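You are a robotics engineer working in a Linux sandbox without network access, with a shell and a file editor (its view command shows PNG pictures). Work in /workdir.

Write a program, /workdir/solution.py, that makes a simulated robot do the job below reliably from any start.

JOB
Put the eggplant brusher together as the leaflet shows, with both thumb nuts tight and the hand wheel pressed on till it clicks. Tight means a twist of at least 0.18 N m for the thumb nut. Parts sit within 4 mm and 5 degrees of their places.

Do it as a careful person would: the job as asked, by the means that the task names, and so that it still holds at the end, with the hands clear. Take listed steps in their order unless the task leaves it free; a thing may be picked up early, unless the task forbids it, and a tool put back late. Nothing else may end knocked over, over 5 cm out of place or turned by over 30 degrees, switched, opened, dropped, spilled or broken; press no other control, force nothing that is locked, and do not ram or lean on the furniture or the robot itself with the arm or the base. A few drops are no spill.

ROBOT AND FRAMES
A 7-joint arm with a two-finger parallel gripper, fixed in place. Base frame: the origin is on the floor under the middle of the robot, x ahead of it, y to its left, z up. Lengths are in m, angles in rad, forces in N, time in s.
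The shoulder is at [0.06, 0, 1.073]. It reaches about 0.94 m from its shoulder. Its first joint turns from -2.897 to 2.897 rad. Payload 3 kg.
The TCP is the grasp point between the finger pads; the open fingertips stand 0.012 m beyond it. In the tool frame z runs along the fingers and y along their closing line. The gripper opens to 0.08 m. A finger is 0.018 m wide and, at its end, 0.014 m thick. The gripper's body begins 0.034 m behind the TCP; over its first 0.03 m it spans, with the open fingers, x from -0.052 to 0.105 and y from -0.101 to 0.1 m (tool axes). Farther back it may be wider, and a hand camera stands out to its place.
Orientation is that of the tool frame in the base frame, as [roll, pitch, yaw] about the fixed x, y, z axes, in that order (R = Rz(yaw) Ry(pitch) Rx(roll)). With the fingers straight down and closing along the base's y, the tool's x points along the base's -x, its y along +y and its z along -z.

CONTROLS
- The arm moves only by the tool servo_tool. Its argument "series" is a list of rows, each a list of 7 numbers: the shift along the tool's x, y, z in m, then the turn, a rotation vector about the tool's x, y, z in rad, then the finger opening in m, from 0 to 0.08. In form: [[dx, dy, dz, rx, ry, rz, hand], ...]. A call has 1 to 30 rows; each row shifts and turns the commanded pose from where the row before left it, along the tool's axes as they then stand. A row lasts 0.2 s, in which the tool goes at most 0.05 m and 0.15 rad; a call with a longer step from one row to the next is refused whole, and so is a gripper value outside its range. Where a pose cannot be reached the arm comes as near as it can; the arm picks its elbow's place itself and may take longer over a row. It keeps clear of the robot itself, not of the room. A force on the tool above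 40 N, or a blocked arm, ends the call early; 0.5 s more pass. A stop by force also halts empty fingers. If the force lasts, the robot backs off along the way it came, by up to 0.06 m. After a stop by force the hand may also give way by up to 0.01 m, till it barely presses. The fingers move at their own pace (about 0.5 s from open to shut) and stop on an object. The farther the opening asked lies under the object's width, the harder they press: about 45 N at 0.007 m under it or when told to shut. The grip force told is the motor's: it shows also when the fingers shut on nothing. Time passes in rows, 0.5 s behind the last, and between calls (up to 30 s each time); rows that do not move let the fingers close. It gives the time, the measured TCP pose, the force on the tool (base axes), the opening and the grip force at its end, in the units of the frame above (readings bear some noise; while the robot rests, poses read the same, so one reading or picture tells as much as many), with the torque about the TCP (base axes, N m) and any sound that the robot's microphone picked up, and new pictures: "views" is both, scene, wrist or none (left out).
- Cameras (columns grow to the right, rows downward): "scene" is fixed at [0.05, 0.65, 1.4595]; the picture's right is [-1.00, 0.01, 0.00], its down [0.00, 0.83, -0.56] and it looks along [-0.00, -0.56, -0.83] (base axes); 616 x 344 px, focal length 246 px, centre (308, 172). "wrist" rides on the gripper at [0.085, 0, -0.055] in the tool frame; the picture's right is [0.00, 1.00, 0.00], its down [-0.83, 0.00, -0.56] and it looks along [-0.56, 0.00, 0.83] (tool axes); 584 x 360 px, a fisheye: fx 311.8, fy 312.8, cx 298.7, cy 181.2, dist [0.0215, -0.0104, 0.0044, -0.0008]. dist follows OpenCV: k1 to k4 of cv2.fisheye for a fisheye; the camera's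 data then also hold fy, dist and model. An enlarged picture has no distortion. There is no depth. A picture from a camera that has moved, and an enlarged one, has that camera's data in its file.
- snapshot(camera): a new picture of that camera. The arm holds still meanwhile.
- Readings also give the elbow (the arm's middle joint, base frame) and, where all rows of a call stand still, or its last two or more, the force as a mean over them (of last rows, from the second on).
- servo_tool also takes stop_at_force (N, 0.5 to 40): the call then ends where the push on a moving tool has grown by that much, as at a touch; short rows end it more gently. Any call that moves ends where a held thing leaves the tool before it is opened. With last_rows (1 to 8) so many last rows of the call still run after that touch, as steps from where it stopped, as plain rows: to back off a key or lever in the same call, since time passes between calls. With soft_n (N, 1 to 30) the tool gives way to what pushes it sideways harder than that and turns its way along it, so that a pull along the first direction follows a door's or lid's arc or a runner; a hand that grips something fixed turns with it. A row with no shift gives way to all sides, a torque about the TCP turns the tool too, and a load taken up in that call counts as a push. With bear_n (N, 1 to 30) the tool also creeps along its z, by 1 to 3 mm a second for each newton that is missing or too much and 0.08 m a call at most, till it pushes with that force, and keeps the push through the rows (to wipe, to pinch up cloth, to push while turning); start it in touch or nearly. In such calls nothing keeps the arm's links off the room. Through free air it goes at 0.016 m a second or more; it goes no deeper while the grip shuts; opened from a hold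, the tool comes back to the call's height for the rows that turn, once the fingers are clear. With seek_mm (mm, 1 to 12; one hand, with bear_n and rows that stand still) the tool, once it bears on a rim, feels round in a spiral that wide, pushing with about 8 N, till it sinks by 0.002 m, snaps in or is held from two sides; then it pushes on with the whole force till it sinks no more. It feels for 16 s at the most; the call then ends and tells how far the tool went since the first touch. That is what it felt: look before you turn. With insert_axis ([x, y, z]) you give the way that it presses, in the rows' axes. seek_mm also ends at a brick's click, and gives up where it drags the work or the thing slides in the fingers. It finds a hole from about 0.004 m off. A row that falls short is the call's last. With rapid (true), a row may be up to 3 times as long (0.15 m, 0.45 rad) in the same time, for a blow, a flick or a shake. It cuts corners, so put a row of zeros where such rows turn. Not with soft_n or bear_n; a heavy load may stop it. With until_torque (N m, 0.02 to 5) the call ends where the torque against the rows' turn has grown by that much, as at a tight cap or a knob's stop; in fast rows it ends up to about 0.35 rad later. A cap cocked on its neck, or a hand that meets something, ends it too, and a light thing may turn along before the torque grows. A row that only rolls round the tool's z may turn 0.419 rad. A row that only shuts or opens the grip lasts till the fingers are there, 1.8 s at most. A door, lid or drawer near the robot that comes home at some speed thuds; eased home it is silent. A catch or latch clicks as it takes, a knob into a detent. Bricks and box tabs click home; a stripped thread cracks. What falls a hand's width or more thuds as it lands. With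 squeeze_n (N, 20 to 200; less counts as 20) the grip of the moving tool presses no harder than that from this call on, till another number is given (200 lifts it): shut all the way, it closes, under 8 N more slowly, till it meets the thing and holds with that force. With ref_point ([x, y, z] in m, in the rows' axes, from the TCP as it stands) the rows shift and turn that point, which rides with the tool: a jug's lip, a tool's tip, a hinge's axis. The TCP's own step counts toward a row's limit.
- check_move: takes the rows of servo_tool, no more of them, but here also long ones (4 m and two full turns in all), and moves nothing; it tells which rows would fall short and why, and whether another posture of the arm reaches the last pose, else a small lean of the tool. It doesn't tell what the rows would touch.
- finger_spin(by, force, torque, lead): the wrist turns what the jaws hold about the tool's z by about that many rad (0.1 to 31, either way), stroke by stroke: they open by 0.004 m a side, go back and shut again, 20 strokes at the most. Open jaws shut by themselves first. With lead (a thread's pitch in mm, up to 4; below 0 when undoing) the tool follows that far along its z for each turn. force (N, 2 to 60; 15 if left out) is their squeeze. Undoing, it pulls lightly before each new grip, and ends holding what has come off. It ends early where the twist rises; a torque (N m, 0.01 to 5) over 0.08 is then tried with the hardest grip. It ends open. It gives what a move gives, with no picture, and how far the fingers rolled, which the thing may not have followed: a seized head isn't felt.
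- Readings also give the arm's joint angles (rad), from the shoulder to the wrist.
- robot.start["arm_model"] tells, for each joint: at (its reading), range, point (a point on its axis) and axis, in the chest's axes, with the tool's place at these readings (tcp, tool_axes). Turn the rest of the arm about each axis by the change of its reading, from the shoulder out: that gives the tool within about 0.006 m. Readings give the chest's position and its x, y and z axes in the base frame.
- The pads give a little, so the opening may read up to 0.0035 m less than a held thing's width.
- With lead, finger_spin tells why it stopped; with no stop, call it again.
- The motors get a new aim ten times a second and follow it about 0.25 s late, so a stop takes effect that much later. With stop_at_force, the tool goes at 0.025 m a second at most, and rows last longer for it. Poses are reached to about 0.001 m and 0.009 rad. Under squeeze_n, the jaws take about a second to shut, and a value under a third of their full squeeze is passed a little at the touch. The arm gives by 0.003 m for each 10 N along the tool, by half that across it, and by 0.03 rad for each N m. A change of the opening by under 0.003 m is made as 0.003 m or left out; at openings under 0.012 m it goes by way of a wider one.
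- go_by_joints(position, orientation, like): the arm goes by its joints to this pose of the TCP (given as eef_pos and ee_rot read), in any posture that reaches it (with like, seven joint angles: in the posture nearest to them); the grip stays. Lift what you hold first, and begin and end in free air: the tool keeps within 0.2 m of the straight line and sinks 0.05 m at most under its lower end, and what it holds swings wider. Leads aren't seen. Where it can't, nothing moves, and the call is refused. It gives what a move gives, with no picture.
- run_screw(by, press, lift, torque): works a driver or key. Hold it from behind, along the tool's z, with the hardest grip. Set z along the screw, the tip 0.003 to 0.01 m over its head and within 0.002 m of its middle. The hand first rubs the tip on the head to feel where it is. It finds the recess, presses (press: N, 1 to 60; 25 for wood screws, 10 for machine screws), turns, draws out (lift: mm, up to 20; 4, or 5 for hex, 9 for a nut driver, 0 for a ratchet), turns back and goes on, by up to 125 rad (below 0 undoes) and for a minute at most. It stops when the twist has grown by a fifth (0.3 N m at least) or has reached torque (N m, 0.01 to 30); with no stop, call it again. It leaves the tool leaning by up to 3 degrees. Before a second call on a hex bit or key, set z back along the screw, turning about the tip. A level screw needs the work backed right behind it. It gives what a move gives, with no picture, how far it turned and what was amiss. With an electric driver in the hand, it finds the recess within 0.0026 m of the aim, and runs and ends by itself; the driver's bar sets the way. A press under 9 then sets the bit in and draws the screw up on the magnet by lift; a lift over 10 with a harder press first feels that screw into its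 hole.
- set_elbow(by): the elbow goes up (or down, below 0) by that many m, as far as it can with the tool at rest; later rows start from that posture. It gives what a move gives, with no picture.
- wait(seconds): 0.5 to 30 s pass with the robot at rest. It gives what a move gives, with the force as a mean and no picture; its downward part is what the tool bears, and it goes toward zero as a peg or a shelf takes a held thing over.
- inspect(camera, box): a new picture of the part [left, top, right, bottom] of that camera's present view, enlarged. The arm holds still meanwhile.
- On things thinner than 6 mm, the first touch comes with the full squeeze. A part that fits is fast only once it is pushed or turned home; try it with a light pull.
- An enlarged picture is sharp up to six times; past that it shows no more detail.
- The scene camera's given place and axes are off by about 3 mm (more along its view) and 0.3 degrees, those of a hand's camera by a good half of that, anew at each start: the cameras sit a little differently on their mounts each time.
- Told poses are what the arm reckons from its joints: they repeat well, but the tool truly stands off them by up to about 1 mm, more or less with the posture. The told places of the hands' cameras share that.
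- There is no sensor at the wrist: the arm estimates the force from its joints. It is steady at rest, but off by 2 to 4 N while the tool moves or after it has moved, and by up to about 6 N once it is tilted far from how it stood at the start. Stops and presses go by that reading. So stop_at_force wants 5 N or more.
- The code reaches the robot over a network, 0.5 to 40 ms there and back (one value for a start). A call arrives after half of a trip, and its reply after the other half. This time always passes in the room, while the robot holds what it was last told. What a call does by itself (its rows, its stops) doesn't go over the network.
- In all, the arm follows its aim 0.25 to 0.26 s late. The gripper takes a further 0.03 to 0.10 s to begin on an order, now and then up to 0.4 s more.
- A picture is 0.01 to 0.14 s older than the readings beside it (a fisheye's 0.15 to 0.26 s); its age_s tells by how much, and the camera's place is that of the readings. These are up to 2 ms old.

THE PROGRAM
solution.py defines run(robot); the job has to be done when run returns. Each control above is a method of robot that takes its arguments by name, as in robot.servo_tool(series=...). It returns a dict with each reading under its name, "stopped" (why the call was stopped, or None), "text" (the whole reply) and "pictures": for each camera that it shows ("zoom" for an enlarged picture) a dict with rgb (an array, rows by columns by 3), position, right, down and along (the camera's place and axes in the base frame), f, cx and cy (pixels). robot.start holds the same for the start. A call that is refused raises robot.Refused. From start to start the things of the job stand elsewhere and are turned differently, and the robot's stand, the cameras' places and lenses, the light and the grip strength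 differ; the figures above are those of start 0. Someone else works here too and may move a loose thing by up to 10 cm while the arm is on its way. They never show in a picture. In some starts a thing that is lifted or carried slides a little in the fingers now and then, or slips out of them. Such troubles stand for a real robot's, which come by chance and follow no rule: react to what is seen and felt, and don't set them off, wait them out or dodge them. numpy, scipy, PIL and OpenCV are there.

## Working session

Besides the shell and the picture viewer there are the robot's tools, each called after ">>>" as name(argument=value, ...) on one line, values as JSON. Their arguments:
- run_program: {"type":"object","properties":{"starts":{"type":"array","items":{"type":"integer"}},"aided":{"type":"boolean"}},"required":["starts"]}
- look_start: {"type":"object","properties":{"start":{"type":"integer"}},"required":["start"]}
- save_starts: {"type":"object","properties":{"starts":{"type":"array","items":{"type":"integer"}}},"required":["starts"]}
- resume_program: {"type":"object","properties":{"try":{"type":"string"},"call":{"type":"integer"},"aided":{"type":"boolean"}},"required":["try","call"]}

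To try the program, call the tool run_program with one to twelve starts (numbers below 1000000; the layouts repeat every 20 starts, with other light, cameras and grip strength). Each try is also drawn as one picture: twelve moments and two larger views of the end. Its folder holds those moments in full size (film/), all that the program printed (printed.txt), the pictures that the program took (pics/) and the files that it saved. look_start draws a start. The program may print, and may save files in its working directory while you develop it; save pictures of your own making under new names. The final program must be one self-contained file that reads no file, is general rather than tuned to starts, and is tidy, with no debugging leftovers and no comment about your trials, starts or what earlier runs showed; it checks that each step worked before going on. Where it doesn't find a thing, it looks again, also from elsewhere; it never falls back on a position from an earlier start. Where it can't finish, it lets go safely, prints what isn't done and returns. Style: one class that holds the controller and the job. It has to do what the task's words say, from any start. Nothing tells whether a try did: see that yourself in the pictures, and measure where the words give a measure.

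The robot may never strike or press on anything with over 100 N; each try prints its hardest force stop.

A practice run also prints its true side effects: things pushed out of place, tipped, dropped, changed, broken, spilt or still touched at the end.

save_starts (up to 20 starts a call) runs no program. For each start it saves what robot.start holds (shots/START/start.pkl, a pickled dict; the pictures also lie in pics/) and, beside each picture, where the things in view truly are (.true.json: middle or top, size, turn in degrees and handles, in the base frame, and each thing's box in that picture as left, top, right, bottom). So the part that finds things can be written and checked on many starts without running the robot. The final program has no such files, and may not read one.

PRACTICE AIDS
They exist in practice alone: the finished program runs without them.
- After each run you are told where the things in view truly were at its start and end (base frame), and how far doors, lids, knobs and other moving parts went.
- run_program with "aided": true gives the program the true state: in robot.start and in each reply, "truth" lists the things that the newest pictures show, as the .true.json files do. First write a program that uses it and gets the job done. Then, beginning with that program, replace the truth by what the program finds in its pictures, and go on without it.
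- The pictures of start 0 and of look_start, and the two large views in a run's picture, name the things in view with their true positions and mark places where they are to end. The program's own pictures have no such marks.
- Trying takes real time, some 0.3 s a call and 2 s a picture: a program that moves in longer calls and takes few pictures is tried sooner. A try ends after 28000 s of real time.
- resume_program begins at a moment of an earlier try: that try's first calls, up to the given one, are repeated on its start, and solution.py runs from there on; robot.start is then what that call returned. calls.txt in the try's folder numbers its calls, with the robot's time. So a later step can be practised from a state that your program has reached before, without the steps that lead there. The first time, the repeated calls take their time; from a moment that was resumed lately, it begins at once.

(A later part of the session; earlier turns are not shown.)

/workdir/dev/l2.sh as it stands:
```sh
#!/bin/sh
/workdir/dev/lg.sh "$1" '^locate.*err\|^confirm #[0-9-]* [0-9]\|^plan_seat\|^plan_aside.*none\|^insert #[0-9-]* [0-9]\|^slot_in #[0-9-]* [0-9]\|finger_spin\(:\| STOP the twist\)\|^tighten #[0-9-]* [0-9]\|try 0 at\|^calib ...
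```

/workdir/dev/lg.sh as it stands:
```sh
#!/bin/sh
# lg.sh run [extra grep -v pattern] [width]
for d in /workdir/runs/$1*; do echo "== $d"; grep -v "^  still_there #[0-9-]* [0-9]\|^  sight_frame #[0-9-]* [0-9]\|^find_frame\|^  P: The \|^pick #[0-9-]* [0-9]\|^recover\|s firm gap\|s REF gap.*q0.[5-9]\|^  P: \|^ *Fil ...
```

>>> run_program(starts=[363,361,364,365,374,368,371,372,370,375,377,379])

```text
start 363: the program ran to its end; ended at 1282 s after 643 calls; force stops 0; side effects: none; picture: runs/054_start363/film.png
truly, at the start (base frame, m): brusher frame middle [0.619, 0.47, 0.791], turned -138.0 degrees; dirt pan middle [0.733, 0.365, 0.751], turned -132.0 degrees; drive brush middle [0.402, 0.678, 0.769], turned -33.0 degrees; short brush middle [0.45, 0.628, 0.769], turned -33.0 degrees; bearing keeper middle [0.392, 0.426, 0.758], turned -20.0 degrees; bearing keeper middle [0.331, 0.531, 0.75], turned 30.0 degrees; splash guard middle [0.533, 0.338, 0.79], turned -49.0 degrees; thumb nut middle [0.562, 0.568, 0.748], turned -136.0 degrees; thumb nut middle [0.51, 0.249, 0.756], turned -177.0 degrees; hand wheel middle [0.578, 0.234, 0.775], turned -139.0 degrees; fittings board middle [0.495, 0.334, 0.752], turned -49.0 degrees
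truly, at the end (base frame, m): brusher frame middle [0.609, 0.517, 0.791], turned -141.0 degrees; dirt pan middle [0.61, 0.516, 0.761], turned -141.0 degrees; drive brush middle [0.58, 0.53, 0.801], turned 128.0 degrees; short brush middle [0.628, 0.494, 0.801], turned 129.0 degrees; bearing keeper middle [0.677, 0.571, 0.817], turned -142.0 degrees; bearing keeper middle [0.541, 0.463, 0.817], turned 39.0 degrees; splash guard middle [0.646, 0.469, 0.812], turned 39.0 degrees; thumb nut middle [0.677, 0.571, 0.835], turned 123.0 degrees; thumb nut middle [0.541, 0.462, 0.835], turned 95.0 degrees; hand wheel middle [0.5, 0.467, 0.801], turned 128.0 degrees; fittings board middle [0.495, 0.334, 0.752], turned -49.0 degrees; brusher leaflet middle [0.735, 0.685, 0.873], turned -49.0 degrees; roller rest middle [0.421, 0.647, 0.747], turned -33.0 degrees
truly, parts that move: brown mailer right inner wall turns from 90 (shut) to 0 (open) degrees: -0 at the start, -0 to -0 on the way, -0 at the end; brown mailer right wall top turns from 90 (shut) to 0 (open) degrees: -0 at the start, -0 to -0 on the way, -0 at the end; brown mailer right outer wall turns from 90 (shut) to 0 (open) degrees: -0 at the start, -0 to -0 on the way, -0 at the end; brown mailer right back ear turns from 90 (shut) to 0 (open) degrees: 0 at the start, 0 to 0 on the way, 0 at the end; brown mailer right front ear turns from 90 (shut) to 0 (open) degrees: -0 at the start, -0 to -0 on the way, -0 at the end

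start 361: the program ran to its end; ended at 965 s after 453 calls; force stops 0; side effects: none; picture: runs/054_start361/film.png
truly, at the start (base frame, m): brusher frame middle [0.695, 0.426, 0.791], turned -53.0 degrees; dirt pan middle [0.835, 0.281, 0.751], turned 63.0 degrees; drive brush middle [0.504, 0.562, 0.769], turned -62.0 degrees; short brush middle [0.522, 0.495, 0.769], turned -62.0 degrees; bearing keeper middle [0.527, 0.335, 0.758], turned 144.0 degrees; bearing keeper middle [0.432, 0.401, 0.75], turned -135.0 degrees; splash guard middle [0.678, 0.234, 0.79], turned -42.0 degrees; thumb nut middle [0.529, 0.191, 0.748], turned 116.0 degrees; thumb nut middle [0.618, 0.225, 0.756], turned 143.0 degrees; hand wheel middle [0.736, 0.137, 0.775], turned -132.0 degrees
truly, at the end (base frame, m): brusher frame middle [0.667, 0.415, 0.791], turned -39.0 degrees; dirt pan middle [0.668, 0.415, 0.761], turned -38.0 degrees; drive brush middle [0.66, 0.383, 0.801], turned -128.0 degrees; short brush middle [0.687, 0.437, 0.801], turned -129.0 degrees; bearing keeper middle [0.599, 0.47, 0.817], turned 141.0 degrees; bearing keeper middle [0.735, 0.361, 0.817], turned -39.0 degrees; splash guard middle [0.705, 0.462, 0.812], turned 141.0 degrees; thumb nut middle [0.735, 0.361, 0.835], turned 121.0 degrees; thumb nut middle [0.599, 0.469, 0.835], turned -65.0 degrees; hand wheel middle [0.74, 0.32, 0.801], turned -128.0 degrees; brusher leaflet middle [0.856, 0.583, 0.873], turned -50.0 degrees; roller rest middle [0.506, 0.525, 0.747], turned -62.0 degrees; fittings board middle [0.642, 0.226, 0.752], turned -42.0 degrees; seed packet middle [0.418, 0.636, 0.749], turned -48.0 degrees
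truly, parts that move: brown mailer right inner wall turns from 90 (shut) to 0 (open) degrees: -0 at the start, -0 to -0 on the way, -0 at the end; brown mailer right wall top turns from 90 (shut) to 0 (open) degrees: -0 at the start, -0 to -0 on the way, -0 at the end; brown mailer right back ear turns from 90 (shut) to 0 (open) degrees: 0 at the start, 0 to 0 on the way, 0 at the end; brown mailer right outer wall turns from 90 (shut) to 0 (open) degrees: -0 at the start, -0 to -0 on the way, -0 at the end

start 364: the program ran to its end; ended at 950 s after 442 calls; force stops 0; side effects: none; picture: runs/054_start364/film.png
truly, at the start (base frame, m): brusher frame middle [0.619, 0.496, 0.791], turned -54.0 degrees; dirt pan middle [0.742, 0.324, 0.751], turned -42.0 degrees; drive brush middle [0.444, 0.636, 0.769], turned -41.0 degrees; short brush middle [0.485, 0.58, 0.769], turned -41.0 degrees; bearing keeper middle [0.453, 0.354, 0.758], turned 122.0 degrees; bearing keeper middle [0.493, 0.275, 0.758], turned 18.0 degrees; splash guard middle [0.551, 0.286, 0.79], turned -46.0 degrees; thumb nut middle [0.335, 0.483, 0.748], turned -141.0 degrees; thumb nut middle [0.693, 0.242, 0.748], turned -36.0 degrees; hand wheel middle [0.601, 0.184, 0.775], turned -136.0 degrees; seed packet middle [0.255, 0.614, 0.749], turned -41.0 degrees
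truly, at the end (base frame, m): brusher frame middle [0.608, 0.484, 0.791], turned -63.0 degrees; dirt pan middle [0.607, 0.484, 0.761], turned 117.0 degrees; drive brush middle [0.589, 0.458, 0.801], turned -153.0 degrees; short brush middle [0.634, 0.498, 0.801], turned 27.0 degrees; bearing keeper middle [0.647, 0.406, 0.817], turned 117.0 degrees; bearing keeper middle [0.568, 0.562, 0.817], turned 117.0 degrees; splash guard middle [0.661, 0.512, 0.812], turned 118.0 degrees; thumb nut middle [0.648, 0.407, 0.835], turned -16.0 degrees; thumb nut middle [0.568, 0.561, 0.835], turned 91.0 degrees; hand wheel middle [0.635, 0.368, 0.801], turned -153.0 degrees; brusher leaflet middle [0.719, 0.703, 0.873], turned -42.0 degrees; fittings board middle [0.513, 0.281, 0.752], turned -46.0 degrees; roller rest middle [0.46, 0.601, 0.747], turned -41.0 degrees
truly, parts that move: brown mailer right inner wall turns from 90 (shut) to 0 (open) degrees: -0 at the start, -0 to -0 on the way, -0 at the end; brown mailer right wall top turns from 90 (shut) to 0 (open) degrees: -0 at the start, -0 to -0 on the way, -0 at the end; brown mailer right back ear turns from 90 (shut) to 0 (open) degrees: 0 at the start, 0 to 0 on the way, 0 at the end; brown mailer right front ear turns from 90 (shut) to 0 (open) degrees: -0 at the start, -0 to -0 on the way, -0 at the end

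start 365: the program ran to its end; ended at 1006 s after 467 calls; force stops 1, the hardest at 40 N; side effects: none; picture: runs/054_start365/film.png
truly, at the start (base frame, m): brusher frame middle [0.639, 0.369, 0.791], turned -50.0 degrees; dirt pan middle [0.78, 0.231, 0.751], turned 148.0 degrees; drive brush middle [0.451, 0.511, 0.769], turned -38.0 degrees; short brush middle [0.495, 0.456, 0.769], turned -38.0 degrees; bearing keeper middle [0.385, 0.33, 0.75], turned -88.0 degrees; bearing keeper middle [0.533, 0.332, 0.749], turned -117.0 degrees; splash guard middle [0.605, 0.195, 0.79], turned -45.0 degrees; thumb nut middle [0.566, 0.085, 0.748], turned -140.0 degrees; thumb nut middle [0.703, 0.052, 0.748], turned 55.0 degrees; hand wheel middle [0.657, 0.094, 0.775], turned -135.0 degrees; fittings board middle [0.568, 0.189, 0.752], turned -45.0 degrees
truly, at the end (base frame, m): brusher frame middle [0.671, 0.354, 0.791], turned -46.0 degrees; dirt pan middle [0.671, 0.353, 0.761], turned -46.0 degrees; drive brush middle [0.661, 0.323, 0.801], turned -136.0 degrees; short brush middle [0.691, 0.375, 0.801], turned 44.0 degrees; bearing keeper middle [0.731, 0.292, 0.817], turned 134.0 degrees; bearing keeper middle [0.61, 0.416, 0.817], turned -46.0 degrees; splash guard middle [0.715, 0.395, 0.812], turned 134.0 degrees; thumb nut middle [0.732, 0.292, 0.835], turned 30.0 degrees; thumb nut middle [0.61, 0.416, 0.835], turned 93.0 degrees; hand wheel middle [0.731, 0.25, 0.801], turned -136.0 degrees; brusher leaflet middle [0.763, 0.595, 0.873], turned -55.0 degrees; fittings board middle [0.569, 0.19, 0.752], turned -45.0 degrees; roller rest middle [0.469, 0.477, 0.747], turned -38.0 degrees
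truly, parts that move: brown mailer right inner wall turns from 90 (shut) to 0 (open) degrees: -0 at the start, -0 to -0 on the way, -0 at the end; brown mailer right wall top turns from 90 (shut) to 0 (open) degrees: -0 at the start, -0 to -0 on the way, -0 at the end; brown mailer right outer wall turns from 90 (shut) to 0 (open) degrees: -0 at the start, -0 to -0 on the way, -0 at the end; brown mailer right front ear turns from 90 (shut) to 0 (open) degrees: -0 at the start, -0 to -0 on the way, -0 at the end

start 374: the program ran to its end; ended at 976 s after 459 calls; force stops 0; side effects: none; picture: runs/054_start374/film.png
truly, at the start (base frame, m): brusher frame middle [0.579, 0.355, 0.791], turned -132.0 degrees; dirt pan middle [0.698, 0.218, 0.751], turned -119.0 degrees; drive brush middle [0.382, 0.5, 0.769], turned -33.0 degrees; short brush middle [0.431, 0.45, 0.769], turned -33.0 degrees; bearing keeper middle [0.365, 0.273, 0.754], turned -129.0 degrees; bearing keeper middle [0.442, 0.286, 0.758], turned 44.0 degrees; splash guard middle [0.541, 0.196, 0.79], turned -46.0 degrees; thumb nut middle [0.42, 0.188, 0.748], turned 28.0 degrees; thumb nut middle [0.471, 0.206, 0.756], turned 131.0 degrees; hand wheel middle [0.591, 0.094, 0.775], turned -136.0 degrees; fittings board middle [0.503, 0.19, 0.752], turned -46.0 degrees
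truly, at the end (base frame, m): brusher frame middle [0.589, 0.399, 0.791], turned -135.0 degrees; dirt pan middle [0.589, 0.397, 0.761], turned -135.0 degrees; drive brush middle [0.558, 0.409, 0.801], turned 135.0 degrees; short brush middle [0.608, 0.377, 0.801], turned 135.0 degrees; bearing keeper middle [0.528, 0.337, 0.817], turned 45.0 degrees; bearing keeper middle [0.649, 0.46, 0.817], turned 48.0 degrees; splash guard middle [0.631, 0.356, 0.812], turned 45.0 degrees; thumb nut middle [0.527, 0.337, 0.835], turned 84.0 degrees; thumb nut middle [0.65, 0.46, 0.835], turned -72.0 degrees; hand wheel middle [0.486, 0.337, 0.801], turned 135.0 degrees; brusher leaflet middle [0.779, 0.531, 0.873], turned -60.0 degrees; fittings board middle [0.503, 0.189, 0.752], turned -46.0 degrees; roller rest middle [0.402, 0.469, 0.747], turned -33.0 degrees
truly, parts that move: brown mailer right inner wall turns from 90 (shut) to 0 (open) degrees: -0 at the start, -0 to -0 on the way, -0 at the end; brown mailer right wall top turns from 90 (shut) to 0 (open) degrees: -0 at the start, -0 to -0 on the way, -0 at the end; brown mailer right outer wall turns from 90 (shut) to 0 (open) degrees: -0 at the start, -0 to -0 on the way, -0 at the end

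start 368: the program ran to its end; ended at 1441 s after 729 calls; force stops 0; side effects: none; picture: runs/054_start368/film.png
truly, at the start (base frame, m): brusher frame middle [0.605, 0.487, 0.791], turned -51.0 degrees; dirt pan middle [0.754, 0.364, 0.751], turned 56.0 degrees; drive brush middle [0.431, 0.673, 0.769], turned -43.0 degrees; short brush middle [0.471, 0.616, 0.769], turned -43.0 degrees; bearing keeper middle [0.517, 0.239, 0.754], turned 80.0 degrees; bearing keeper middle [0.346, 0.546, 0.75], turned 22.0 degrees; splash guard middle [0.576, 0.284, 0.79], turned -47.0 degrees; thumb nut middle [0.592, 0.341, 0.748], turned 29.0 degrees; thumb nut middle [0.354, 0.37, 0.748], turned -127.0 degrees; hand wheel middle [0.624, 0.181, 0.775], turned -137.0 degrees; fittings board middle [0.538, 0.279, 0.752], turned -47.0 degrees
truly, at the end (base frame, m): brusher frame middle [0.61, 0.501, 0.791], turned -55.0 degrees; dirt pan middle [0.61, 0.501, 0.761], turned 125.0 degrees; drive brush middle [0.594, 0.473, 0.801], turned -145.0 degrees; short brush middle [0.633, 0.517, 0.801], turned 35.0 degrees; bearing keeper middle [0.56, 0.572, 0.817], turned 125.0 degrees; bearing keeper middle [0.659, 0.429, 0.817], turned 125.0 degrees; splash guard middle [0.574, 0.284, 0.79], turned -46.0 degrees; thumb nut middle [0.56, 0.573, 0.835], turned -68.0 degrees; thumb nut middle [0.659, 0.429, 0.835], turned 20.0 degrees; hand wheel middle [0.652, 0.389, 0.801], turned -145.0 degrees; fittings board middle [0.54, 0.28, 0.752], turned -46.0 degrees; brusher leaflet middle [0.792, 0.615, 0.873], turned -41.0 degrees; roller rest middle [0.446, 0.638, 0.747], turned -43.0 degrees
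truly, parts that move: light switch rocker turns from -7 (shut) to 7 (open) degrees: 7 at the start, 7 to 7 on the way, 7 at the end; second light switch rocker turns from -7 (shut) to 7 (open) degrees: 7 at the start, 7 to 7 on the way, 7 at the end; brown mailer right inner wall turns from 90 (shut) to 0 (open) degrees: -0 at the start, -0 to -0 on the way, -0 at the end; brown mailer right wall top turns from 90 (shut) to 0 (open) degrees: -0 at the start, -0 to -0 on the way, -0 at the end; brown mailer right back ear turns from 90 (shut) to 0 (open) degrees: 0 at the start, 0 to 0 on the way, 0 at the end; brown mailer right outer wall turns from 90 (shut) to 0 (open) degrees: -0 at the start, -0 to -0 on the way, -0 at the end

start 371: the program ran to its end; ended at 961 s after 460 calls; force stops 1, the hardest at 40 N; side effects: none; picture: runs/054_start371/film.png
truly, at the start (base frame, m): brusher frame middle [0.637, 0.353, 0.791], turned -55.0 degrees; dirt pan middle [0.804, 0.259, 0.751], turned -145.0 degrees; drive brush middle [0.468, 0.564, 0.769], turned -41.0 degrees; short brush middle [0.509, 0.507, 0.769], turned -41.0 degrees; bearing keeper middle [0.384, 0.424, 0.75], turned 54.0 degrees; bearing keeper middle [0.498, 0.311, 0.758], turned 55.0 degrees; splash guard middle [0.605, 0.195, 0.79], turned -45.0 degrees; thumb nut middle [0.701, 0.2, 0.748], turned -67.0 degrees; thumb nut middle [0.568, 0.109, 0.749], turned -108.0 degrees; hand wheel middle [0.657, 0.094, 0.775], turned -135.0 degrees; seed packet middle [0.291, 0.508, 0.749], turned -41.0 degrees; brown mailer right inner wall middle [0.247, 0.588, 0.741], turned to -0.0 degrees (shut 90.0, open 0.0); brown mailer right wall top middle [0.223, 0.611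, 0.741], turned to -0.0 degrees (shut 90.0, open 0.0); brown mailer right front ear middle [0.135, 0.589, 0.741], turned to -0.0 degrees (shut 90.0, open 0.0); brown mailer right outer wall middle [0.199, 0.635, 0.741], turned to -0.0 degrees (shut 90.0, open 0.0); seed packet middle [0.383, 0.6, 0.749], turned -48.0 degrees
truly, at the end (base frame, m): brusher frame middle [0.637, 0.353, 0.791], turned -55.0 degrees; dirt pan middle [0.637, 0.352, 0.761], turned -56.0 degrees; drive brush middle [0.621, 0.325, 0.801], turned -145.0 degrees; short brush middle [0.66, 0.37, 0.801], turned -145.0 degrees; bearing keeper middle [0.687, 0.281, 0.817], turned 125.0 degrees; bearing keeper middle [0.588, 0.424, 0.817], turned -56.0 degrees; splash guard middle [0.687, 0.387, 0.812], turned 125.0 degrees; thumb nut middle [0.587, 0.424, 0.835], turned 73.0 degrees; thumb nut middle [0.686, 0.282, 0.835], turned 47.0 degrees; hand wheel middle [0.679, 0.241, 0.801], turned -145.0 degrees; brusher leaflet middle [0.803, 0.58, 0.873], turned -52.0 degrees; fittings board middle [0.568, 0.189, 0.752], turned -45.0 degrees; roller rest middle [0.483, 0.53, 0.747], turned -41.0 degrees
truly, parts that move: brown mailer right inner wall turns from 90 (shut) to 0 (open) degrees: -0 at the start, -0 to -0 on the way, -0 at the end; brown mailer right wall top turns from 90 (shut) to 0 (open) degrees: -0 at the start, -0 to -0 on the way, -0 at the end; brown mailer right front ear turns from 90 (shut) to 0 (open) degrees: -0 at the start, -0 to -0 on the way, -0 at the end; brown mailer right outer wall turns from 90 (shut) to 0 (open) degrees: -0 at the start, -0 to -0 on the way, -0 at the end; brown mailer right back ear turns from 90 (shut) to 0 (open) degrees: 0 at the start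, 0 to 0 on the way, 0 at the end

start 372: the program ran to its end; ended at 941 s after 424 calls; force stops 0; side effects: none; picture: runs/054_start372/film.png
truly, at the start (base frame, m): brusher frame middle [0.709, 0.395, 0.791], turned -43.0 degrees; dirt pan middle [0.835, 0.253, 0.751], turned 45.0 degrees; drive brush middle [0.481, 0.563, 0.769], turned -57.0 degrees; short brush middle [0.505, 0.498, 0.769], turned -57.0 degrees; bearing keeper middle [0.529, 0.25, 0.758], turned 22.0 degrees; bearing keeper middle [0.416, 0.371, 0.75], turned -85.0 degrees; splash guard middle [0.639, 0.212, 0.79], turned -42.0 degrees; thumb nut middle [0.498, 0.345, 0.752], turned -133.0 degrees; thumb nut middle [0.693, 0.235, 0.748], turned -116.0 degrees; hand wheel middle [0.696, 0.114, 0.775], turned -132.0 degrees; fittings board middle [0.602, 0.204, 0.752], turned -42.0 degrees; seed packet middle [0.326, 0.544, 0.749], turned -41.0 degrees
truly, at the end (base frame, m): brusher frame middle [0.708, 0.394, 0.791], turned -43.0 degrees; dirt pan middle [0.708, 0.395, 0.761], turned -43.0 degrees; drive brush middle [0.699, 0.364, 0.801], turned -133.0 degrees; short brush middle [0.728, 0.416, 0.801], turned 47.0 degrees; bearing keeper middle [0.645, 0.454, 0.817], turned 137.0 degrees; bearing keeper middle [0.772, 0.335, 0.817], turned -44.0 degrees; splash guard middle [0.749, 0.439, 0.812], turned -43.0 degrees; thumb nut middle [0.772, 0.335, 0.835], turned -154.0 degrees; thumb nut middle [0.645, 0.454, 0.835], turned -114.0 degrees; hand wheel middle [0.774, 0.294, 0.801], turned 47.0 degrees; brusher leaflet middle [0.816, 0.626, 0.873], turned -36.0 degrees; roller rest middle [0.486, 0.527, 0.747], turned -57.0 degrees; fittings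 board middle [0.602, 0.204, 0.752], turned -42.0 degrees
truly, parts that move: brown mailer right inner wall turns from 90 (shut) to 0 (open) degrees: -0 at the start, -0 to -0 on the way, -0 at the end; brown mailer right wall top turns from 90 (shut) to 0 (open) degrees: -0 at the start, -0 to -0 on the way, -0 at the end; brown mailer right back ear turns from 90 (shut) to 0 (open) degrees: 0 at the start, 0 to 0 on the way, 0 at the end; brown mailer right outer wall turns from 90 (shut) to 0 (open) degrees: -0 at the start, -0 to -0 on the way, -0 at the end; brown mailer right front ear turns from 90 (shut) to 0 (open) degrees: -0 at the start, -0 to -0 on the way, -0 at the end

start 370: the program ran to its end; ended at 1089 s after 516 calls; force stops 0; side effects: none; picture: runs/054_start370/film.png
truly, at the start (base frame, m): brusher frame middle [0.625, -0.172, 0.791], turned -169.0 degrees; dirt pan middle [0.581, -0.362, 0.751], turned 175.0 degrees; drive brush middle [0.592, 0.044, 0.769], turned -94.0 degrees; short brush middle [0.572, -0.023, 0.769], turned -94.0 degrees; bearing keeper middle [0.39, -0.3, 0.754], turned -166.0 degrees; bearing keeper middle [0.429, -0.126, 0.754], turned 43.0 degrees; splash guard middle [0.47, -0.299, 0.79], turned -89.0 degrees; thumb nut middle [0.407, -0.04, 0.748], turned -31.0 degrees; thumb nut middle [0.744, -0.433, 0.748], turned 155.0 degrees; hand wheel middle [0.438, -0.408, 0.775], turned -179.0 degrees; fittings board middle [0.439, -0.278, 0.752], turned -89.0 degrees
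truly, at the end (base frame, m): brusher frame middle [0.625, -0.171, 0.791], turned -169.0 degrees; dirt pan middle [0.626, -0.172, 0.761], turned 11.0 degrees; drive brush middle [0.605, -0.146, 0.801], turned 101.0 degrees; short brush middle [0.631, -0.2, 0.801], turned -79.0 degrees; bearing keeper middle [0.71, -0.154, 0.817], turned -169.0 degrees; bearing keeper middle [0.539, -0.188, 0.817], turned -169.0 degrees; splash guard middle [0.638, -0.23, 0.812], turned 11.0 degrees; thumb nut middle [0.539, -0.189, 0.835], turned 145.0 degrees; thumb nut middle [0.71, -0.154, 0.835], turned -12.0 degrees; hand wheel middle [0.505, -0.166, 0.801], turned -79.0 degrees; brusher leaflet middle [0.88, -0.162, 0.873], turned -100.0 degrees; fittings board middle [0.439, -0.278, 0.752], turned -88.0 degrees; roller rest middle [0.574, 0.012, 0.747], turned -94.0 degrees
truly, parts that move: brown mailer right inner wall turns from 90 (shut) to 0 (open) degrees: -0 at the start, -0 to -0 on the way, -0 at the end; brown mailer right wall top turns from 90 (shut) to 0 (open) degrees: -0 at the start, -0 to -0 on the way, -0 at the end; brown mailer right back ear turns from 90 (shut) to 0 (open) degrees: 0 at the start, 0 to 0 on the way, 0 at the end; brown mailer right outer wall turns from 90 (shut) to 0 (open) degrees: -0 at the start, -0 to -0 on the way, -0 at the end

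start 375: the program ran to its end; ended at 968 s after 447 calls; force stops 0; side effects: none; picture: runs/054_start375/film.png
truly, at the start (base frame, m): brusher frame middle [0.525, 0.411, 0.791], turned -49.0 degrees; dirt pan middle [0.69, 0.288, 0.751], turned -52.0 degrees; drive brush middle [0.338, 0.556, 0.769], turned -38.0 degrees; short brush middle [0.382, 0.502, 0.769], turned -38.0 degrees; bearing keeper middle [0.404, 0.351, 0.754], turned 29.0 degrees; bearing keeper middle [0.261, 0.414, 0.75], turned -138.0 degrees; splash guard middle [0.499, 0.231, 0.79], turned -45.0 degrees; thumb nut middle [0.606, 0.122, 0.749], turned -95.0 degrees; thumb nut middle [0.435, 0.244, 0.756], turned 169.0 degrees; hand wheel middle [0.551, 0.129, 0.775], turned -135.0 degrees; fittings board middle [0.462, 0.224, 0.752], turned -45.0 degrees
truly, at the end (base frame, m): brusher frame middle [0.525, 0.411, 0.791], turned -49.0 degrees; dirt pan middle [0.525, 0.411, 0.761], turned 131.0 degrees; drive brush middle [0.512, 0.381, 0.801], turned -139.0 degrees; short brush middle [0.546, 0.429, 0.801], turned 41.0 degrees; bearing keeper middle [0.468, 0.476, 0.817], turned -49.0 degrees; bearing keeper middle [0.582, 0.345, 0.817], turned 131.0 degrees; splash guard middle [0.57, 0.45, 0.812], turned 131.0 degrees; thumb nut middle [0.582, 0.345, 0.835], turned 66.0 degrees; thumb nut middle [0.468, 0.476, 0.835], turned -45.0 degrees; hand wheel middle [0.578, 0.304, 0.801], turned -139.0 degrees; brusher leaflet middle [0.757, 0.572, 0.873], turned -45.0 degrees; roller rest middle [0.355, 0.524, 0.747], turned -38.0 degrees; fittings board middle [0.461, 0.224, 0.752], turned -45.0 degrees; seed packet middle [0.276, 0.636, 0.749], turned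 -48.0 degrees
truly, parts that move: light switch rocker turns from -7 (shut) to 7 (open) degrees: 7 at the start, 7 to 7 on the way, 7 at the end; second light switch rocker turns from -7 (shut) to 7 (open) degrees: 7 at the start, 7 to 7 on the way, 7 at the end; brown mailer right inner wall turns from 90 (shut) to 0 (open) degrees: -0 at the start, -0 to -0 on the way, -0 at the end; brown mailer right wall top turns from 90 (shut) to 0 (open) degrees: -0 at the start, -0 to -0 on the way, -0 at the end; brown mailer right outer wall turns from 90 (shut) to 0 (open) degrees: -0 at the start, -0 to -0 on the way, -0 at the end; brown mailer right back ear turns from 90 (shut) to 0 (open) degrees: 0 at the start, 0 to 0 on the way, 0 at the end

start 377: the program ran to its end; ended at 926 s after 443 calls; force stops 0; side effects: none; picture: runs/054_start377/film.png
truly, at the start (base frame, m): brusher frame middle [0.537, 0.549, 0.791], turned -43.0 degrees; dirt pan middle [0.707, 0.447, 0.751], turned -37.0 degrees; drive brush middle [0.349, 0.729, 0.769], turned -49.0 degrees; short brush middle [0.381, 0.667, 0.769], turned -49.0 degrees; bearing keeper middle [0.291, 0.544, 0.75], turned 23.0 degrees; bearing keeper middle [0.398, 0.473, 0.758], turned 44.0 degrees; splash guard middle [0.496, 0.382, 0.79], turned -46.0 degrees; thumb nut middle [0.333, 0.368, 0.748], turned -72.0 degrees; thumb nut middle [0.607, 0.389, 0.748], turned -116.0 degrees; hand wheel middle [0.547, 0.28, 0.775], turned -136.0 degrees; seed packet middle [0.185, 0.685, 0.749], turned -41.0 degrees; brown mailer right inner wall middle [0.141, 0.765, 0.741], turned to -0.0 degrees (shut 90.0, open 0.0); brown mailer right front ear middle [0.029, 0.766, 0.741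], turned to -0.0 degrees (shut 90.0, open 0.0); brown mailer right wall top middle [0.117, 0.788, 0.741], turned to -0.0 degrees (shut 90.0, open 0.0)
truly, at the end (base frame, m): brusher frame middle [0.536, 0.549, 0.791], turned -43.0 degrees; dirt pan middle [0.536, 0.55, 0.761], turned 137.0 degrees; drive brush middle [0.527, 0.518, 0.801], turned -133.0 degrees; short brush middle [0.556, 0.57, 0.801], turned 47.0 degrees; bearing keeper middle [0.6, 0.489, 0.817], turned -43.0 degrees; bearing keeper middle [0.474, 0.609, 0.817], turned -44.0 degrees; splash guard middle [0.578, 0.592, 0.812], turned 137.0 degrees; thumb nut middle [0.473, 0.609, 0.835], turned 25.0 degrees; thumb nut middle [0.599, 0.489, 0.835], turned 164.0 degrees; hand wheel middle [0.6, 0.448, 0.801], turned -133.0 degrees; brusher leaflet middle [0.682, 0.707, 0.873], turned -45.0 degrees; roller rest middle [0.359, 0.693, 0.747], turned -49.0 degrees; fittings board middle [0.459, 0.377, 0.752], turned -46.0 degrees; seed packet middle [0.276, 0.777, 0.749], turned -48.0 degrees
truly, parts that move: brown mailer right inner wall turns from 90 (shut) to 0 (open) degrees: -0 at the start, -0 to -0 on the way, -0 at the end; brown mailer right front ear turns from 90 (shut) to 0 (open) degrees: -0 at the start, -0 to -0 on the way, -0 at the end; brown mailer right wall top turns from 90 (shut) to 0 (open) degrees: -0 at the start, -0 to -0 on the way, -0 at the end; brown mailer right back ear turns from 90 (shut) to 0 (open) degrees: 0 at the start, 0 to 0 on the way, 0 at the end; brown mailer right outer wall turns from 90 (shut) to 0 (open) degrees: -0 at the start, -0 to -0 on the way, -0 at the end

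start 379: the program ran to its end; ended at 895 s after 401 calls; force stops 0; side effects: none; picture: runs/054_start379/film.png
truly, at the start (base frame, m): brusher frame middle [0.666, -0.16, 0.791], turned -95.0 degrees; dirt pan middle [0.657, -0.331, 0.751], turned 0.0 degrees; drive brush middle [0.62, 0.124, 0.769], turned -82.0 degrees; short brush middle [0.614, 0.055, 0.769], turned -82.0 degrees; bearing keeper middle [0.457, -0.106, 0.758], turned 0.0 degrees; bearing keeper middle [0.53, -0.075, 0.754], turned 134.0 degrees; splash guard middle [0.516, -0.24, 0.79], turned -90.0 degrees; thumb nut middle [0.41, -0.091, 0.748], turned -105.0 degrees; thumb nut middle [0.549, -0.395, 0.748], turned -107.0 degrees; hand wheel middle [0.481, -0.348, 0.775], turned 180.0 degrees; fittings board middle [0.485, -0.218, 0.752], turned -90.0 degrees; roller rest middle [0.609, 0.089, 0.747], turned -82.0 degrees
truly, at the end (base frame, m): brusher frame middle [0.666, -0.16, 0.791], turned -95.0 degrees; dirt pan middle [0.665, -0.161, 0.761], turned 85.0 degrees; drive brush middle [0.636, -0.172, 0.801], turned 175.0 degrees; short brush middle [0.695, -0.162, 0.801], turned -5.0 degrees; bearing keeper middle [0.658, -0.247, 0.817], turned -95.0 degrees; bearing keeper middle [0.674, -0.074, 0.817], turned 85.0 degrees; splash guard middle [0.726, -0.165, 0.812], turned 85.0 degrees; thumb nut middle [0.674, -0.073, 0.835], turned -91.0 degrees; thumb nut middle [0.658, -0.247, 0.835], turned -149.0 degrees; hand wheel middle [0.626, -0.273, 0.801], turned 175.0 degrees; brusher leaflet middle [0.936, -0.153, 0.873], turned -78.0 degrees; fittings board middle [0.485, -0.218, 0.752], turned -90.0 degrees; roller rest middle [0.609, 0.089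, 0.747], turned -82.0 degrees
truly, parts that move: brown mailer right inner wall turns from 90 (shut) to 0 (open) degrees: -0 at the start, -0 to -0 on the way, -0 at the end; brown mailer right wall top turns from 90 (shut) to 0 (open) degrees: -0 at the start, -0 to -0 on the way, -0 at the end; brown mailer right outer wall turns from 90 (shut) to 0 (open) degrees: -0 at the start, -0 to -0 on the way, -0 at the end
```

```bash
cd /workdir; dev/l2.sh 054_start368 170 | tail -60
```

```text
== /workdir/runs/054_start368
locate #32-39 pan tilt 0.0 z -0.0 d5
locate #72-79 drive brush tilt 0.0 z 28.2 d15
locate #111-118 short brush tilt 0.0 z 28.6 d25
plan_drag #151-151 way [-64. 71. 0.] lean 0 cost 18
locate #151-158 keeper tilt 0.0 z -0.0 d35
 remeasure #163-163 DENIED keeper f-1.00 q0.00 seen 1.00
still_there #161-163 SETBACK the keeper has been moved
fetch #158-163 SETBACK the keeper has been moved
--- right keeper try 1 at #165
plan_drag #165-165 way [-64. 71. 0.] lean 0 cost 18
locate #165-172 keeper tilt 90.0 z 9.0 d38
plan_aside #172-172 keeper cost 248 lean 45/45 at [-8. 10. 14.] margin 5.0/8.0
plan_drag #191-191 way [-64. 71. 0.] lean 0 cost 18
locate #191-198 keeper tilt 90.0 z 45.0 d43
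 #221 servo_tool: the tool went since the first touch: [-0.0023, -0.002, -0.0236]
locate #232-239 keeper tilt 7.9 z 3.4 d53
plan_pull #271-271 leeway 13.2 at [-87. 61. 70.] move [-13.8 13.3 0.0 | -0.0 -0.0 -2.0]
locate #271-278 nut tilt 0.0 z -0.0 d63
locate #311-318 nut tilt 0.0 z -0.0 d73
plan_pull #318-318 leeway 12.6 at [-87. 61. 70.] move [-10.9 13.7 0.0 | -0.0 -0.0 -3.3]
locate #330-338 frame tilt 0.1 z -0.0 d76
locate #338-345 nut tilt 0.0 z -0.0 d78
plan_aside #345-345 nut cost 52 lean 8/8 at [ 1. 1. 19.] margin 12.0/8.0
locate #363-370 nut tilt 0.0 z -0.0 d82
locate #403-410 wheel tilt 0.0 z 34.8 d92
locate #443-450 guard tilt 0.0 z 7.6 d102
--- splash guard try 1 at #464
locate #472-479 guard tilt 0.0 z 7.6 d108
 check_hold #491-493 SLID gap 5.0 [0.9 -0.2 -1.2 | 0.5 -1.4 0.1] q0.89 d111
--- splash guard try 2 at #493
locate #501-508 guard tilt 0.0 z 7.7 d114
--- splash guard try 3 at #522
locate #530-537 guard tilt 0.0 z 7.6 d120
--- splash guard try 4 at #551
locate #559-566 guard tilt 0.0 z 7.6 d126
--- splash guard try 5 at #580
locate #588-595 guard tilt 0.0 z 7.6 d132
--- splash guard try 6 at #609
locate #617-624 guard tilt 3.6 z 7.3 d138
--- splash guard try 7 at #638
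locate #646-653 guard tilt 7.3 z 7.5 d144
--- splash guard try 8 at #667
locate #674-681 guard tilt 6.7 z 7.4 d150
--- splash guard try 9 at #695
locate #703-710 guard tilt 6.9 z 7.6 d156
calls 729 cpu 124
```

```bash
cd /workdir; for s in 363 361 364 365 374 371 372 370 375 377 379; do echo "== $s"; dev/l2.sh 054_start$s 130 | grep -v '^==' | head -24; done
```

```text
== 363
locate #32-39 pan tilt 0.0 z -0.1 d5
locate #71-78 drive brush tilt 0.0 z 28.1 d15
locate #110-117 short brush tilt 0.0 z 27.9 d25
locate #149-156 keeper tilt 0.0 z -0.0 d35
locate #188-195 keeper tilt 0.0 z 8.0 d45
plan_pull #195-195 leeway 8.7 at [ 87. -61. 70.] move [3.1 8.6 -0.0 | 0.0 0.0 5.9]
locate #207-215 frame tilt 0.1 z 0.1 d48
locate #215-222 keeper tilt 0.0 z 7.9 d50
plan_pull #222-222 leeway 5.2 at [ 87. -61. 70.] move [18.1 -27.4 -0.0 | -0.0 -0.0 -8.1]
locate #234-242 frame tilt 0.1 z 0.1 d53
locate #242-249 keeper tilt 0.0 z 8.0 d55
plan_aside #249-249 keeper cost 38 lean 0/0 at [ 0. 38. 20.] margin 12.0/8.0
locate #268-275 keeper tilt 0.0 z -0.0 d60
fetch #275-284 SETBACK the fingers missed the keeper
--- left keeper try 1 at #286
locate #286-293 keeper tilt 0.0 z -0.1 d63
plan_aside #325-325 nut cost 40 lean 12/8 at [ 0. -1. 19.] margin 8.0/8.0
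locate #325-332 nut tilt 0.0 z 8.0 d73
--- right keeper try 1 at #349
locate #357-364 keeper tilt 0.0 z 65.9 d80
confirm #378-385 SETBACK the right keeper does not sit in its place
 right keeper [0.4 0.1 0.1 | 0.0 0.8 5.2] q0.93 f0.84 seen 1.80 d85
--- right keeper try 2 at #385
locate #385-392 keeper tilt 0.0 z 66.0 d87
== 361
locate #35-42 pan tilt 0.0 z -0.1 d5
plan_aside #42-42 pan cost 35 lean 0/0 at [-70. -20. 19.] margin 12.0/8.0
locate #61-68 pan tilt 0.0 z -0.0 d10
 check_hold #86-88 SLID gap 2.5 [0.0 0.2 8.5 | -5.0 0.2 -0.3] q0.84 d15
locate #100-107 drive brush tilt 0.0 z 28.6 d20
locate #139-146 short brush tilt 0.0 z 28.7 d30
locate #178-185 keeper tilt 0.0 z -0.0 d40
locate #217-224 keeper tilt 0.0 z 7.9 d50
locate #256-263 nut tilt 0.0 z 0.2 d60
locate #297-304 nut tilt 0.0 z 8.0 d70
locate #337-344 wheel tilt 0.0 z 34.8 d79
locate #377-384 guard tilt 0.0 z 7.7 d89
plan_pull #384-384 leeway 16.9 at [-87. -61. 70.] move [-9.4 -31.1 -0.1 | -0.0 -0.0 13.4]
locate #396-404 frame tilt 0.1 z 0.3 d92
locate #404-411 guard tilt 0.0 z 7.7 d94
calls 453 cpu 63
== 364
locate #32-39 pan tilt 0.0 z -0.1 d5
locate #72-79 drive brush tilt 0.0 z 28.5 d15
locate #111-118 short brush tilt 0.0 z 28.3 d25
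plan_drag #150-150 way [ 54. -59. 0.] lean 0 cost 74
locate #150-157 keeper tilt 0.0 z 8.0 d35
locate #189-196 keeper tilt 0.0 z 8.0 d45
plan_drag #196-196 way [-47. 82. 0.] lean 0 cost -33
locate #207-214 keeper tilt 0.0 z 8.0 d48
locate #246-253 nut tilt 0.0 z -0.0 d58
locate #287-294 nut tilt 0.0 z -0.0 d68
locate #327-334 wheel tilt 0.0 z 34.8 d78
 check_hold #348-350 SLID gap 52.6 [-0.1 0.0 0.0 | -0.0 5.1 0.1] q0.88 d82
locate #367-374 guard tilt 0.0 z 7.7 d88
plan_pull #374-374 leeway 14.6 at [87. 61. 70.] move [-3.1 -16.8 -0.0 | 0.0 0.0 -8.1]
locate #386-394 frame tilt 0.0 z 0.1 d91
locate #394-401 guard tilt 0.0 z 7.7 d93
calls 442 cpu 66
== 365
locate #32-39 pan tilt 0.0 z -0.0 d5
locate #72-79 drive brush tilt 0.0 z 28.1 d15
locate #111-118 short brush tilt 0.0 z 28.5 d25
plan_pull #150-150 leeway 7.2 at [-87. -61. 70.] move [51.1 27.2 0.0 | -0.0 0.0 4.8]
locate #150-157 keeper tilt 0.0 z -0.0 d35
locate #189-196 keeper tilt 90.0 z 8.9 d45
plan_pull #196-196 leeway 7.9 at [-87. -61. 70.] move [51.1 27.2 0.0 | -0.0 0.0 4.8]
 #205 servo_tool STOP stopped in row 18: the force on the tool passed its limit at 40 N (the readings are from after the stop); th
locate #208-216 frame tilt 0.0 z -0.0 d48
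locate #216-223 keeper tilt 90.0 z 8.9 d50
plan_aside #223-223 keeper cost 262 lean 45/45 at [-8. 0. 14.] margin 5.0/8.0
locate #242-249 keeper tilt 90.0 z 45.0 d55
plan_aside #281-281 nut cost 38 lean 1/15 at [ 2. -1. 19.] margin 8.0/8.0
locate #281-288 nut tilt 0.0 z -0.0 d65
locate #322-329 nut tilt 0.0 z -0.0 d75
 #352 servo_tool: the tool went since the first touch: [-0.0015, -0.0011, -0.0089]
locate #367-374 wheel tilt 0.0 z 34.8 d85
locate #407-414 guard tilt 0.0 z 7.7 d95
draw_back #446-447 
 check_hold #449-451 SLID gap 5.0 [0.1 0.0 1.5 | -0.1 0.7 -0.0] q0.94 d104
calls 467 cpu 68
== 374
locate #32-39 pan tilt 0.0 z -0.0 d5
 check_hold #53-55 SLID gap 2.5 [-0.2 -0.3 1.3 | -0.6 -0.0 0.5] q0.95 d9
locate #71-78 drive brush tilt 0.0 z 28.1 d15
locate #110-117 short brush tilt 0.0 z 28.1 d25
locate #149-156 keeper tilt 8.2 z 3.6 d35
 check_hold #170-172 SLID gap 17.2 [0.6 -0.2 1.2 | 0.0 0.1 0.1] q0.87 d39
locate #188-195 keeper tilt 0.0 z 8.0 d45
locate #227-234 nut tilt 0.0 z -0.0 d55
locate #270-277 nut tilt 0.0 z 8.0 d65
plan_aside #277-277 nut cost 41 lean 15/15 at [-1. -2. 19.] margin 12.0/8.0
locate #297-304 nut tilt 0.0 z -0.0 d70
 check_hold #312-314 REF gap 24.6 [-0.8 0.1 0.8 | 0.0 -0.0 -0.0] q1.00 d72
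locate #340-347 wheel tilt 0.0 z 34.8 d80
plan_pull #347-347 leeway 12.2 at [-87. -61. 70.] move [-42.4 -25.8 0.0 | -0.0 0.0 -2.1]
locate #359-367 frame tilt 0.0 z -0.0 d83
locate #367-374 wheel tilt 0.0 z 34.8 d85
locate #411-418 guard tilt 0.0 z 7.6 d95
calls 459 cpu 63
== 371
 #20 servo_tool STOP stopped in row 13: the force on the tool passed its limit at 40 N (the readings are from after the stop); the
locate #32-39 pan tilt 0.0 z -0.0 d5
locate #71-78 drive brush tilt 0.0 z 28.0 d15
locate #110-117 short brush tilt 0.0 z 28.0 d25
locate #149-156 keeper tilt 0.0 z -0.0 d35
 #179 servo_tool: the tool went since the first touch: [-0.0005, 0.0001, -0.0263]
locate #190-197 keeper tilt 0.0 z 8.0 d45
plan_aside #197-197 keeper cost 61 lean 15/15 at [ 0. 38. 20.] margin 12.0/8.0
 #209 servo_tool STOP stopped in row 7: the held thing left the tool; the commanded pose is now the measured one
set_down #208-209 SETBACK the keeper slipped out of the fingers
lay_aside #197-209 SETBACK the keeper slipped out of the fingers
--- left keeper try 1 at #211
locate #221-228 keeper tilt 0.0 z 7.9 d52
plan_aside #261-261 nut cost 71 lean 28/30 at [ 4. -1. 18.] margin 12.0/8.0
locate #261-268 nut tilt 11.2 z 0.3 d62
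locate #303-310 nut tilt 0.0 z -0.0 d72
plan_aside #310-310 nut cost 73 lean 30/30 at [ 4. -1. 18.] margin 12.0/8.0
locate #330-337 nut tilt 0.0 z -0.0 d77
 check_hold #345-347 REF gap 24.5 [-1.7 0.5 1.0 | -0.3 -0.7 -0.0] q1.00 d79
 check_hold #351-353 SLID gap 24.5 [-0.6 -0.3 4.3 | 0.2 -0.3 0.0] q0.94 d81
locate #371-378 wheel tilt 0.0 z 34.8 d87
locate #411-418 guard tilt 0.0 z 7.6 d97
calls 460 cpu 63
== 372
locate #32-39 pan tilt 0.0 z -0.0 d5
locate #71-78 drive brush tilt 0.0 z 28.8 d15
locate #110-117 short brush tilt 0.0 z 28.4 d25
locate #150-157 keeper tilt 0.0 z -0.1 d35
locate #189-196 keeper tilt 0.0 z 8.0 d45
plan_aside #228-228 nut cost 47 lean 9/15 at [ 2. 0. 19.] margin 12.0/8.0
locate #228-235 nut tilt 49.5 z 6.6 d55
locate #269-276 nut tilt 0.0 z -0.0 d65
plan_aside #276-276 nut cost 70 lean 8/8 at [ 1. 0. 14.] margin 12.0/8.0
locate #295-302 nut tilt 0.0 z -0.0 d70
locate #336-343 wheel tilt 0.0 z 34.8 d80
locate #376-383 guard tilt 0.0 z 7.6 d90
calls 424 cpu 61
== 370
locate #35-42 pan tilt 0.0 z -0.0 d5
locate #74-81 drive brush tilt 0.0 z 28.6 d15
locate #114-121 short brush tilt 0.0 z 28.4 d25
plan_drag #153-153 way [-11. 109. 0.] lean 0 cost -20
locate #153-160 keeper tilt 7.8 z 3.5 d35
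 #171 servo_tool STOP stopped in row 7: the held thing left the tool; the commanded pose is now the measured one
fetch #160-171 SETBACK the keeper slipped out of the fingers
--- right keeper try 1 at #173
plan_drag #183-183 way [-11. 109. 0.] lean 0 cost -23
locate #183-190 keeper tilt 7.9 z 4.9 d42
locate #222-229 keeper tilt 7.8 z 3.5 d52
plan_drag #229-229 way [-11. 109. 0.] lean 0 cost -20
locate #240-247 keeper tilt 0.0 z -0.0 d55
plan_drag #247-247 way [-2. 20. 0.] lean 0 cost -6
locate #258-265 keeper tilt 0.0 z -0.1 d58
plan_drag #265-265 way [-2. 20. 0.] lean 0 cost -6
locate #276-283 keeper tilt 0.0 z -0.0 d61
 check_hold #297-299 SLID gap 17.0 [0.3 0.1 2.4 | 0.0 -2.4 0.1] q0.99 d65
locate #315-322 nut tilt 0.0 z -0.0 d71
locate #358-365 nut tilt 0.0 z -0.0 d81
plan_aside #365-365 nut cost 19 lean 8/8 at [-1. -0. 19.] margin 12.0/8.0
locate #384-391 nut tilt 0.0 z -0.0 d86
locate #427-434 wheel tilt 0.0 z 34.8 d96
locate #468-475 guard tilt 0.0 z 7.6 d106
== 375
locate #32-39 pan tilt 0.0 z -0.0 d5
locate #72-79 drive brush tilt 0.0 z 27.6 d15
locate #111-118 short brush tilt 0.0 z 28.0 d25
plan_drag #150-150 way [-89. 65. 0.] lean 0 cost -17
locate #150-157 keeper tilt 0.0 z -0.0 d35
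locate #189-196 keeper tilt 8.0 z 2.9 d45
plan_drag #196-196 way [-101. 73. 0.] lean 0 cost -26
locate #207-214 keeper tilt 0.0 z -0.0 d48
plan_aside #214-214 keeper cost 64 lean 0/0 at [ 0. -38. 20.] margin 12.0/8.0
locate #233-240 keeper tilt 0.0 z -0.0 d53
plan_aside #272-272 nut cost 33 lean 6/8 at [-1. -1. 19.] margin 12.0/8.0
locate #272-279 nut tilt 9.8 z 0.4 d63
 check_hold #287-289 REF gap 24.4 [-0.8 0.0 0.3 | 0.3 -1.0 -0.0] q1.00 d65
locate #316-323 nut tilt 0.0 z 8.0 d73
locate #358-365 wheel tilt 0.0 z 34.8 d82
locate #398-405 guard tilt 0.0 z 7.6 d92
calls 447 cpu 60
== 377
locate #32-39 pan tilt 0.0 z -0.1 d5
 check_hold #54-56 SLID gap 2.6 [-1.2 -0.2 6.6 | -0.1 -0.2 0.2] q0.97 d9
locate #72-79 drive brush tilt 0.0 z 28.3 d15
locate #111-118 short brush tilt 0.0 z 29.0 d25
locate #150-157 keeper tilt 0.0 z -0.1 d35
locate #189-196 keeper tilt 0.0 z 8.0 d45
plan_drag #196-196 way [-16. -12. 0.] lean 0 cost -42
locate #207-214 keeper tilt 0.0 z 8.0 d48
locate #246-253 nut tilt 0.0 z -0.0 d58
plan_aside #253-253 nut cost 19 lean 8/8 at [-1. -1. 19.] margin 12.0/8.0
locate #272-279 nut tilt 0.0 z -0.0 d63
 check_hold #287-289 REF gap 26.2 [0.6 -0.3 0.3 | -0.2 0.1 -0.0] q1.00 d65
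locate #313-320 nut tilt 0.0 z -0.0 d73
locate #354-361 wheel tilt 0.0 z 34.8 d83
locate #394-401 guard tilt 0.0 z 7.7 d93
calls 443 cpu 63
== 379
locate #32-39 pan tilt 0.0 z -0.1 d5
 check_hold #53-55 SLID gap 2.7 [-0.3 -0.2 1.5 | -0.1 0.3 0.3] q0.87 d9
locate #71-78 drive brush tilt 0.0 z 28.5 d15
locate #110-117 short brush tilt 0.0 z 28.4 d25
locate #149-156 keeper tilt 0.0 z 8.0 d35
locate #188-195 keeper tilt 8.2 z 3.6 d45
 check_hold #210-212 SLID gap 17.1 [-0.8 -0.1 2.4 | 0.1 0.2 0.0] q0.92 d49
locate #228-235 nut tilt 0.0 z -0.0 d55
 check_hold #243-245 REF gap 24.3 [-1.1 0.1 1.1 | -0.1 -0.4 0.0] q1.00 d57
locate #270-277 nut tilt 0.0 z -0.0 d65
 check_hold #285-287 REF gap 26.2 [-0.4 0.1 0.6 | 0.5 -0.4 0.0] q1.00 d67
locate #312-319 wheel tilt 0.0 z 34.8 d75
locate #352-359 guard tilt 0.0 z 7.6 d85
calls 401 cpu 50
```

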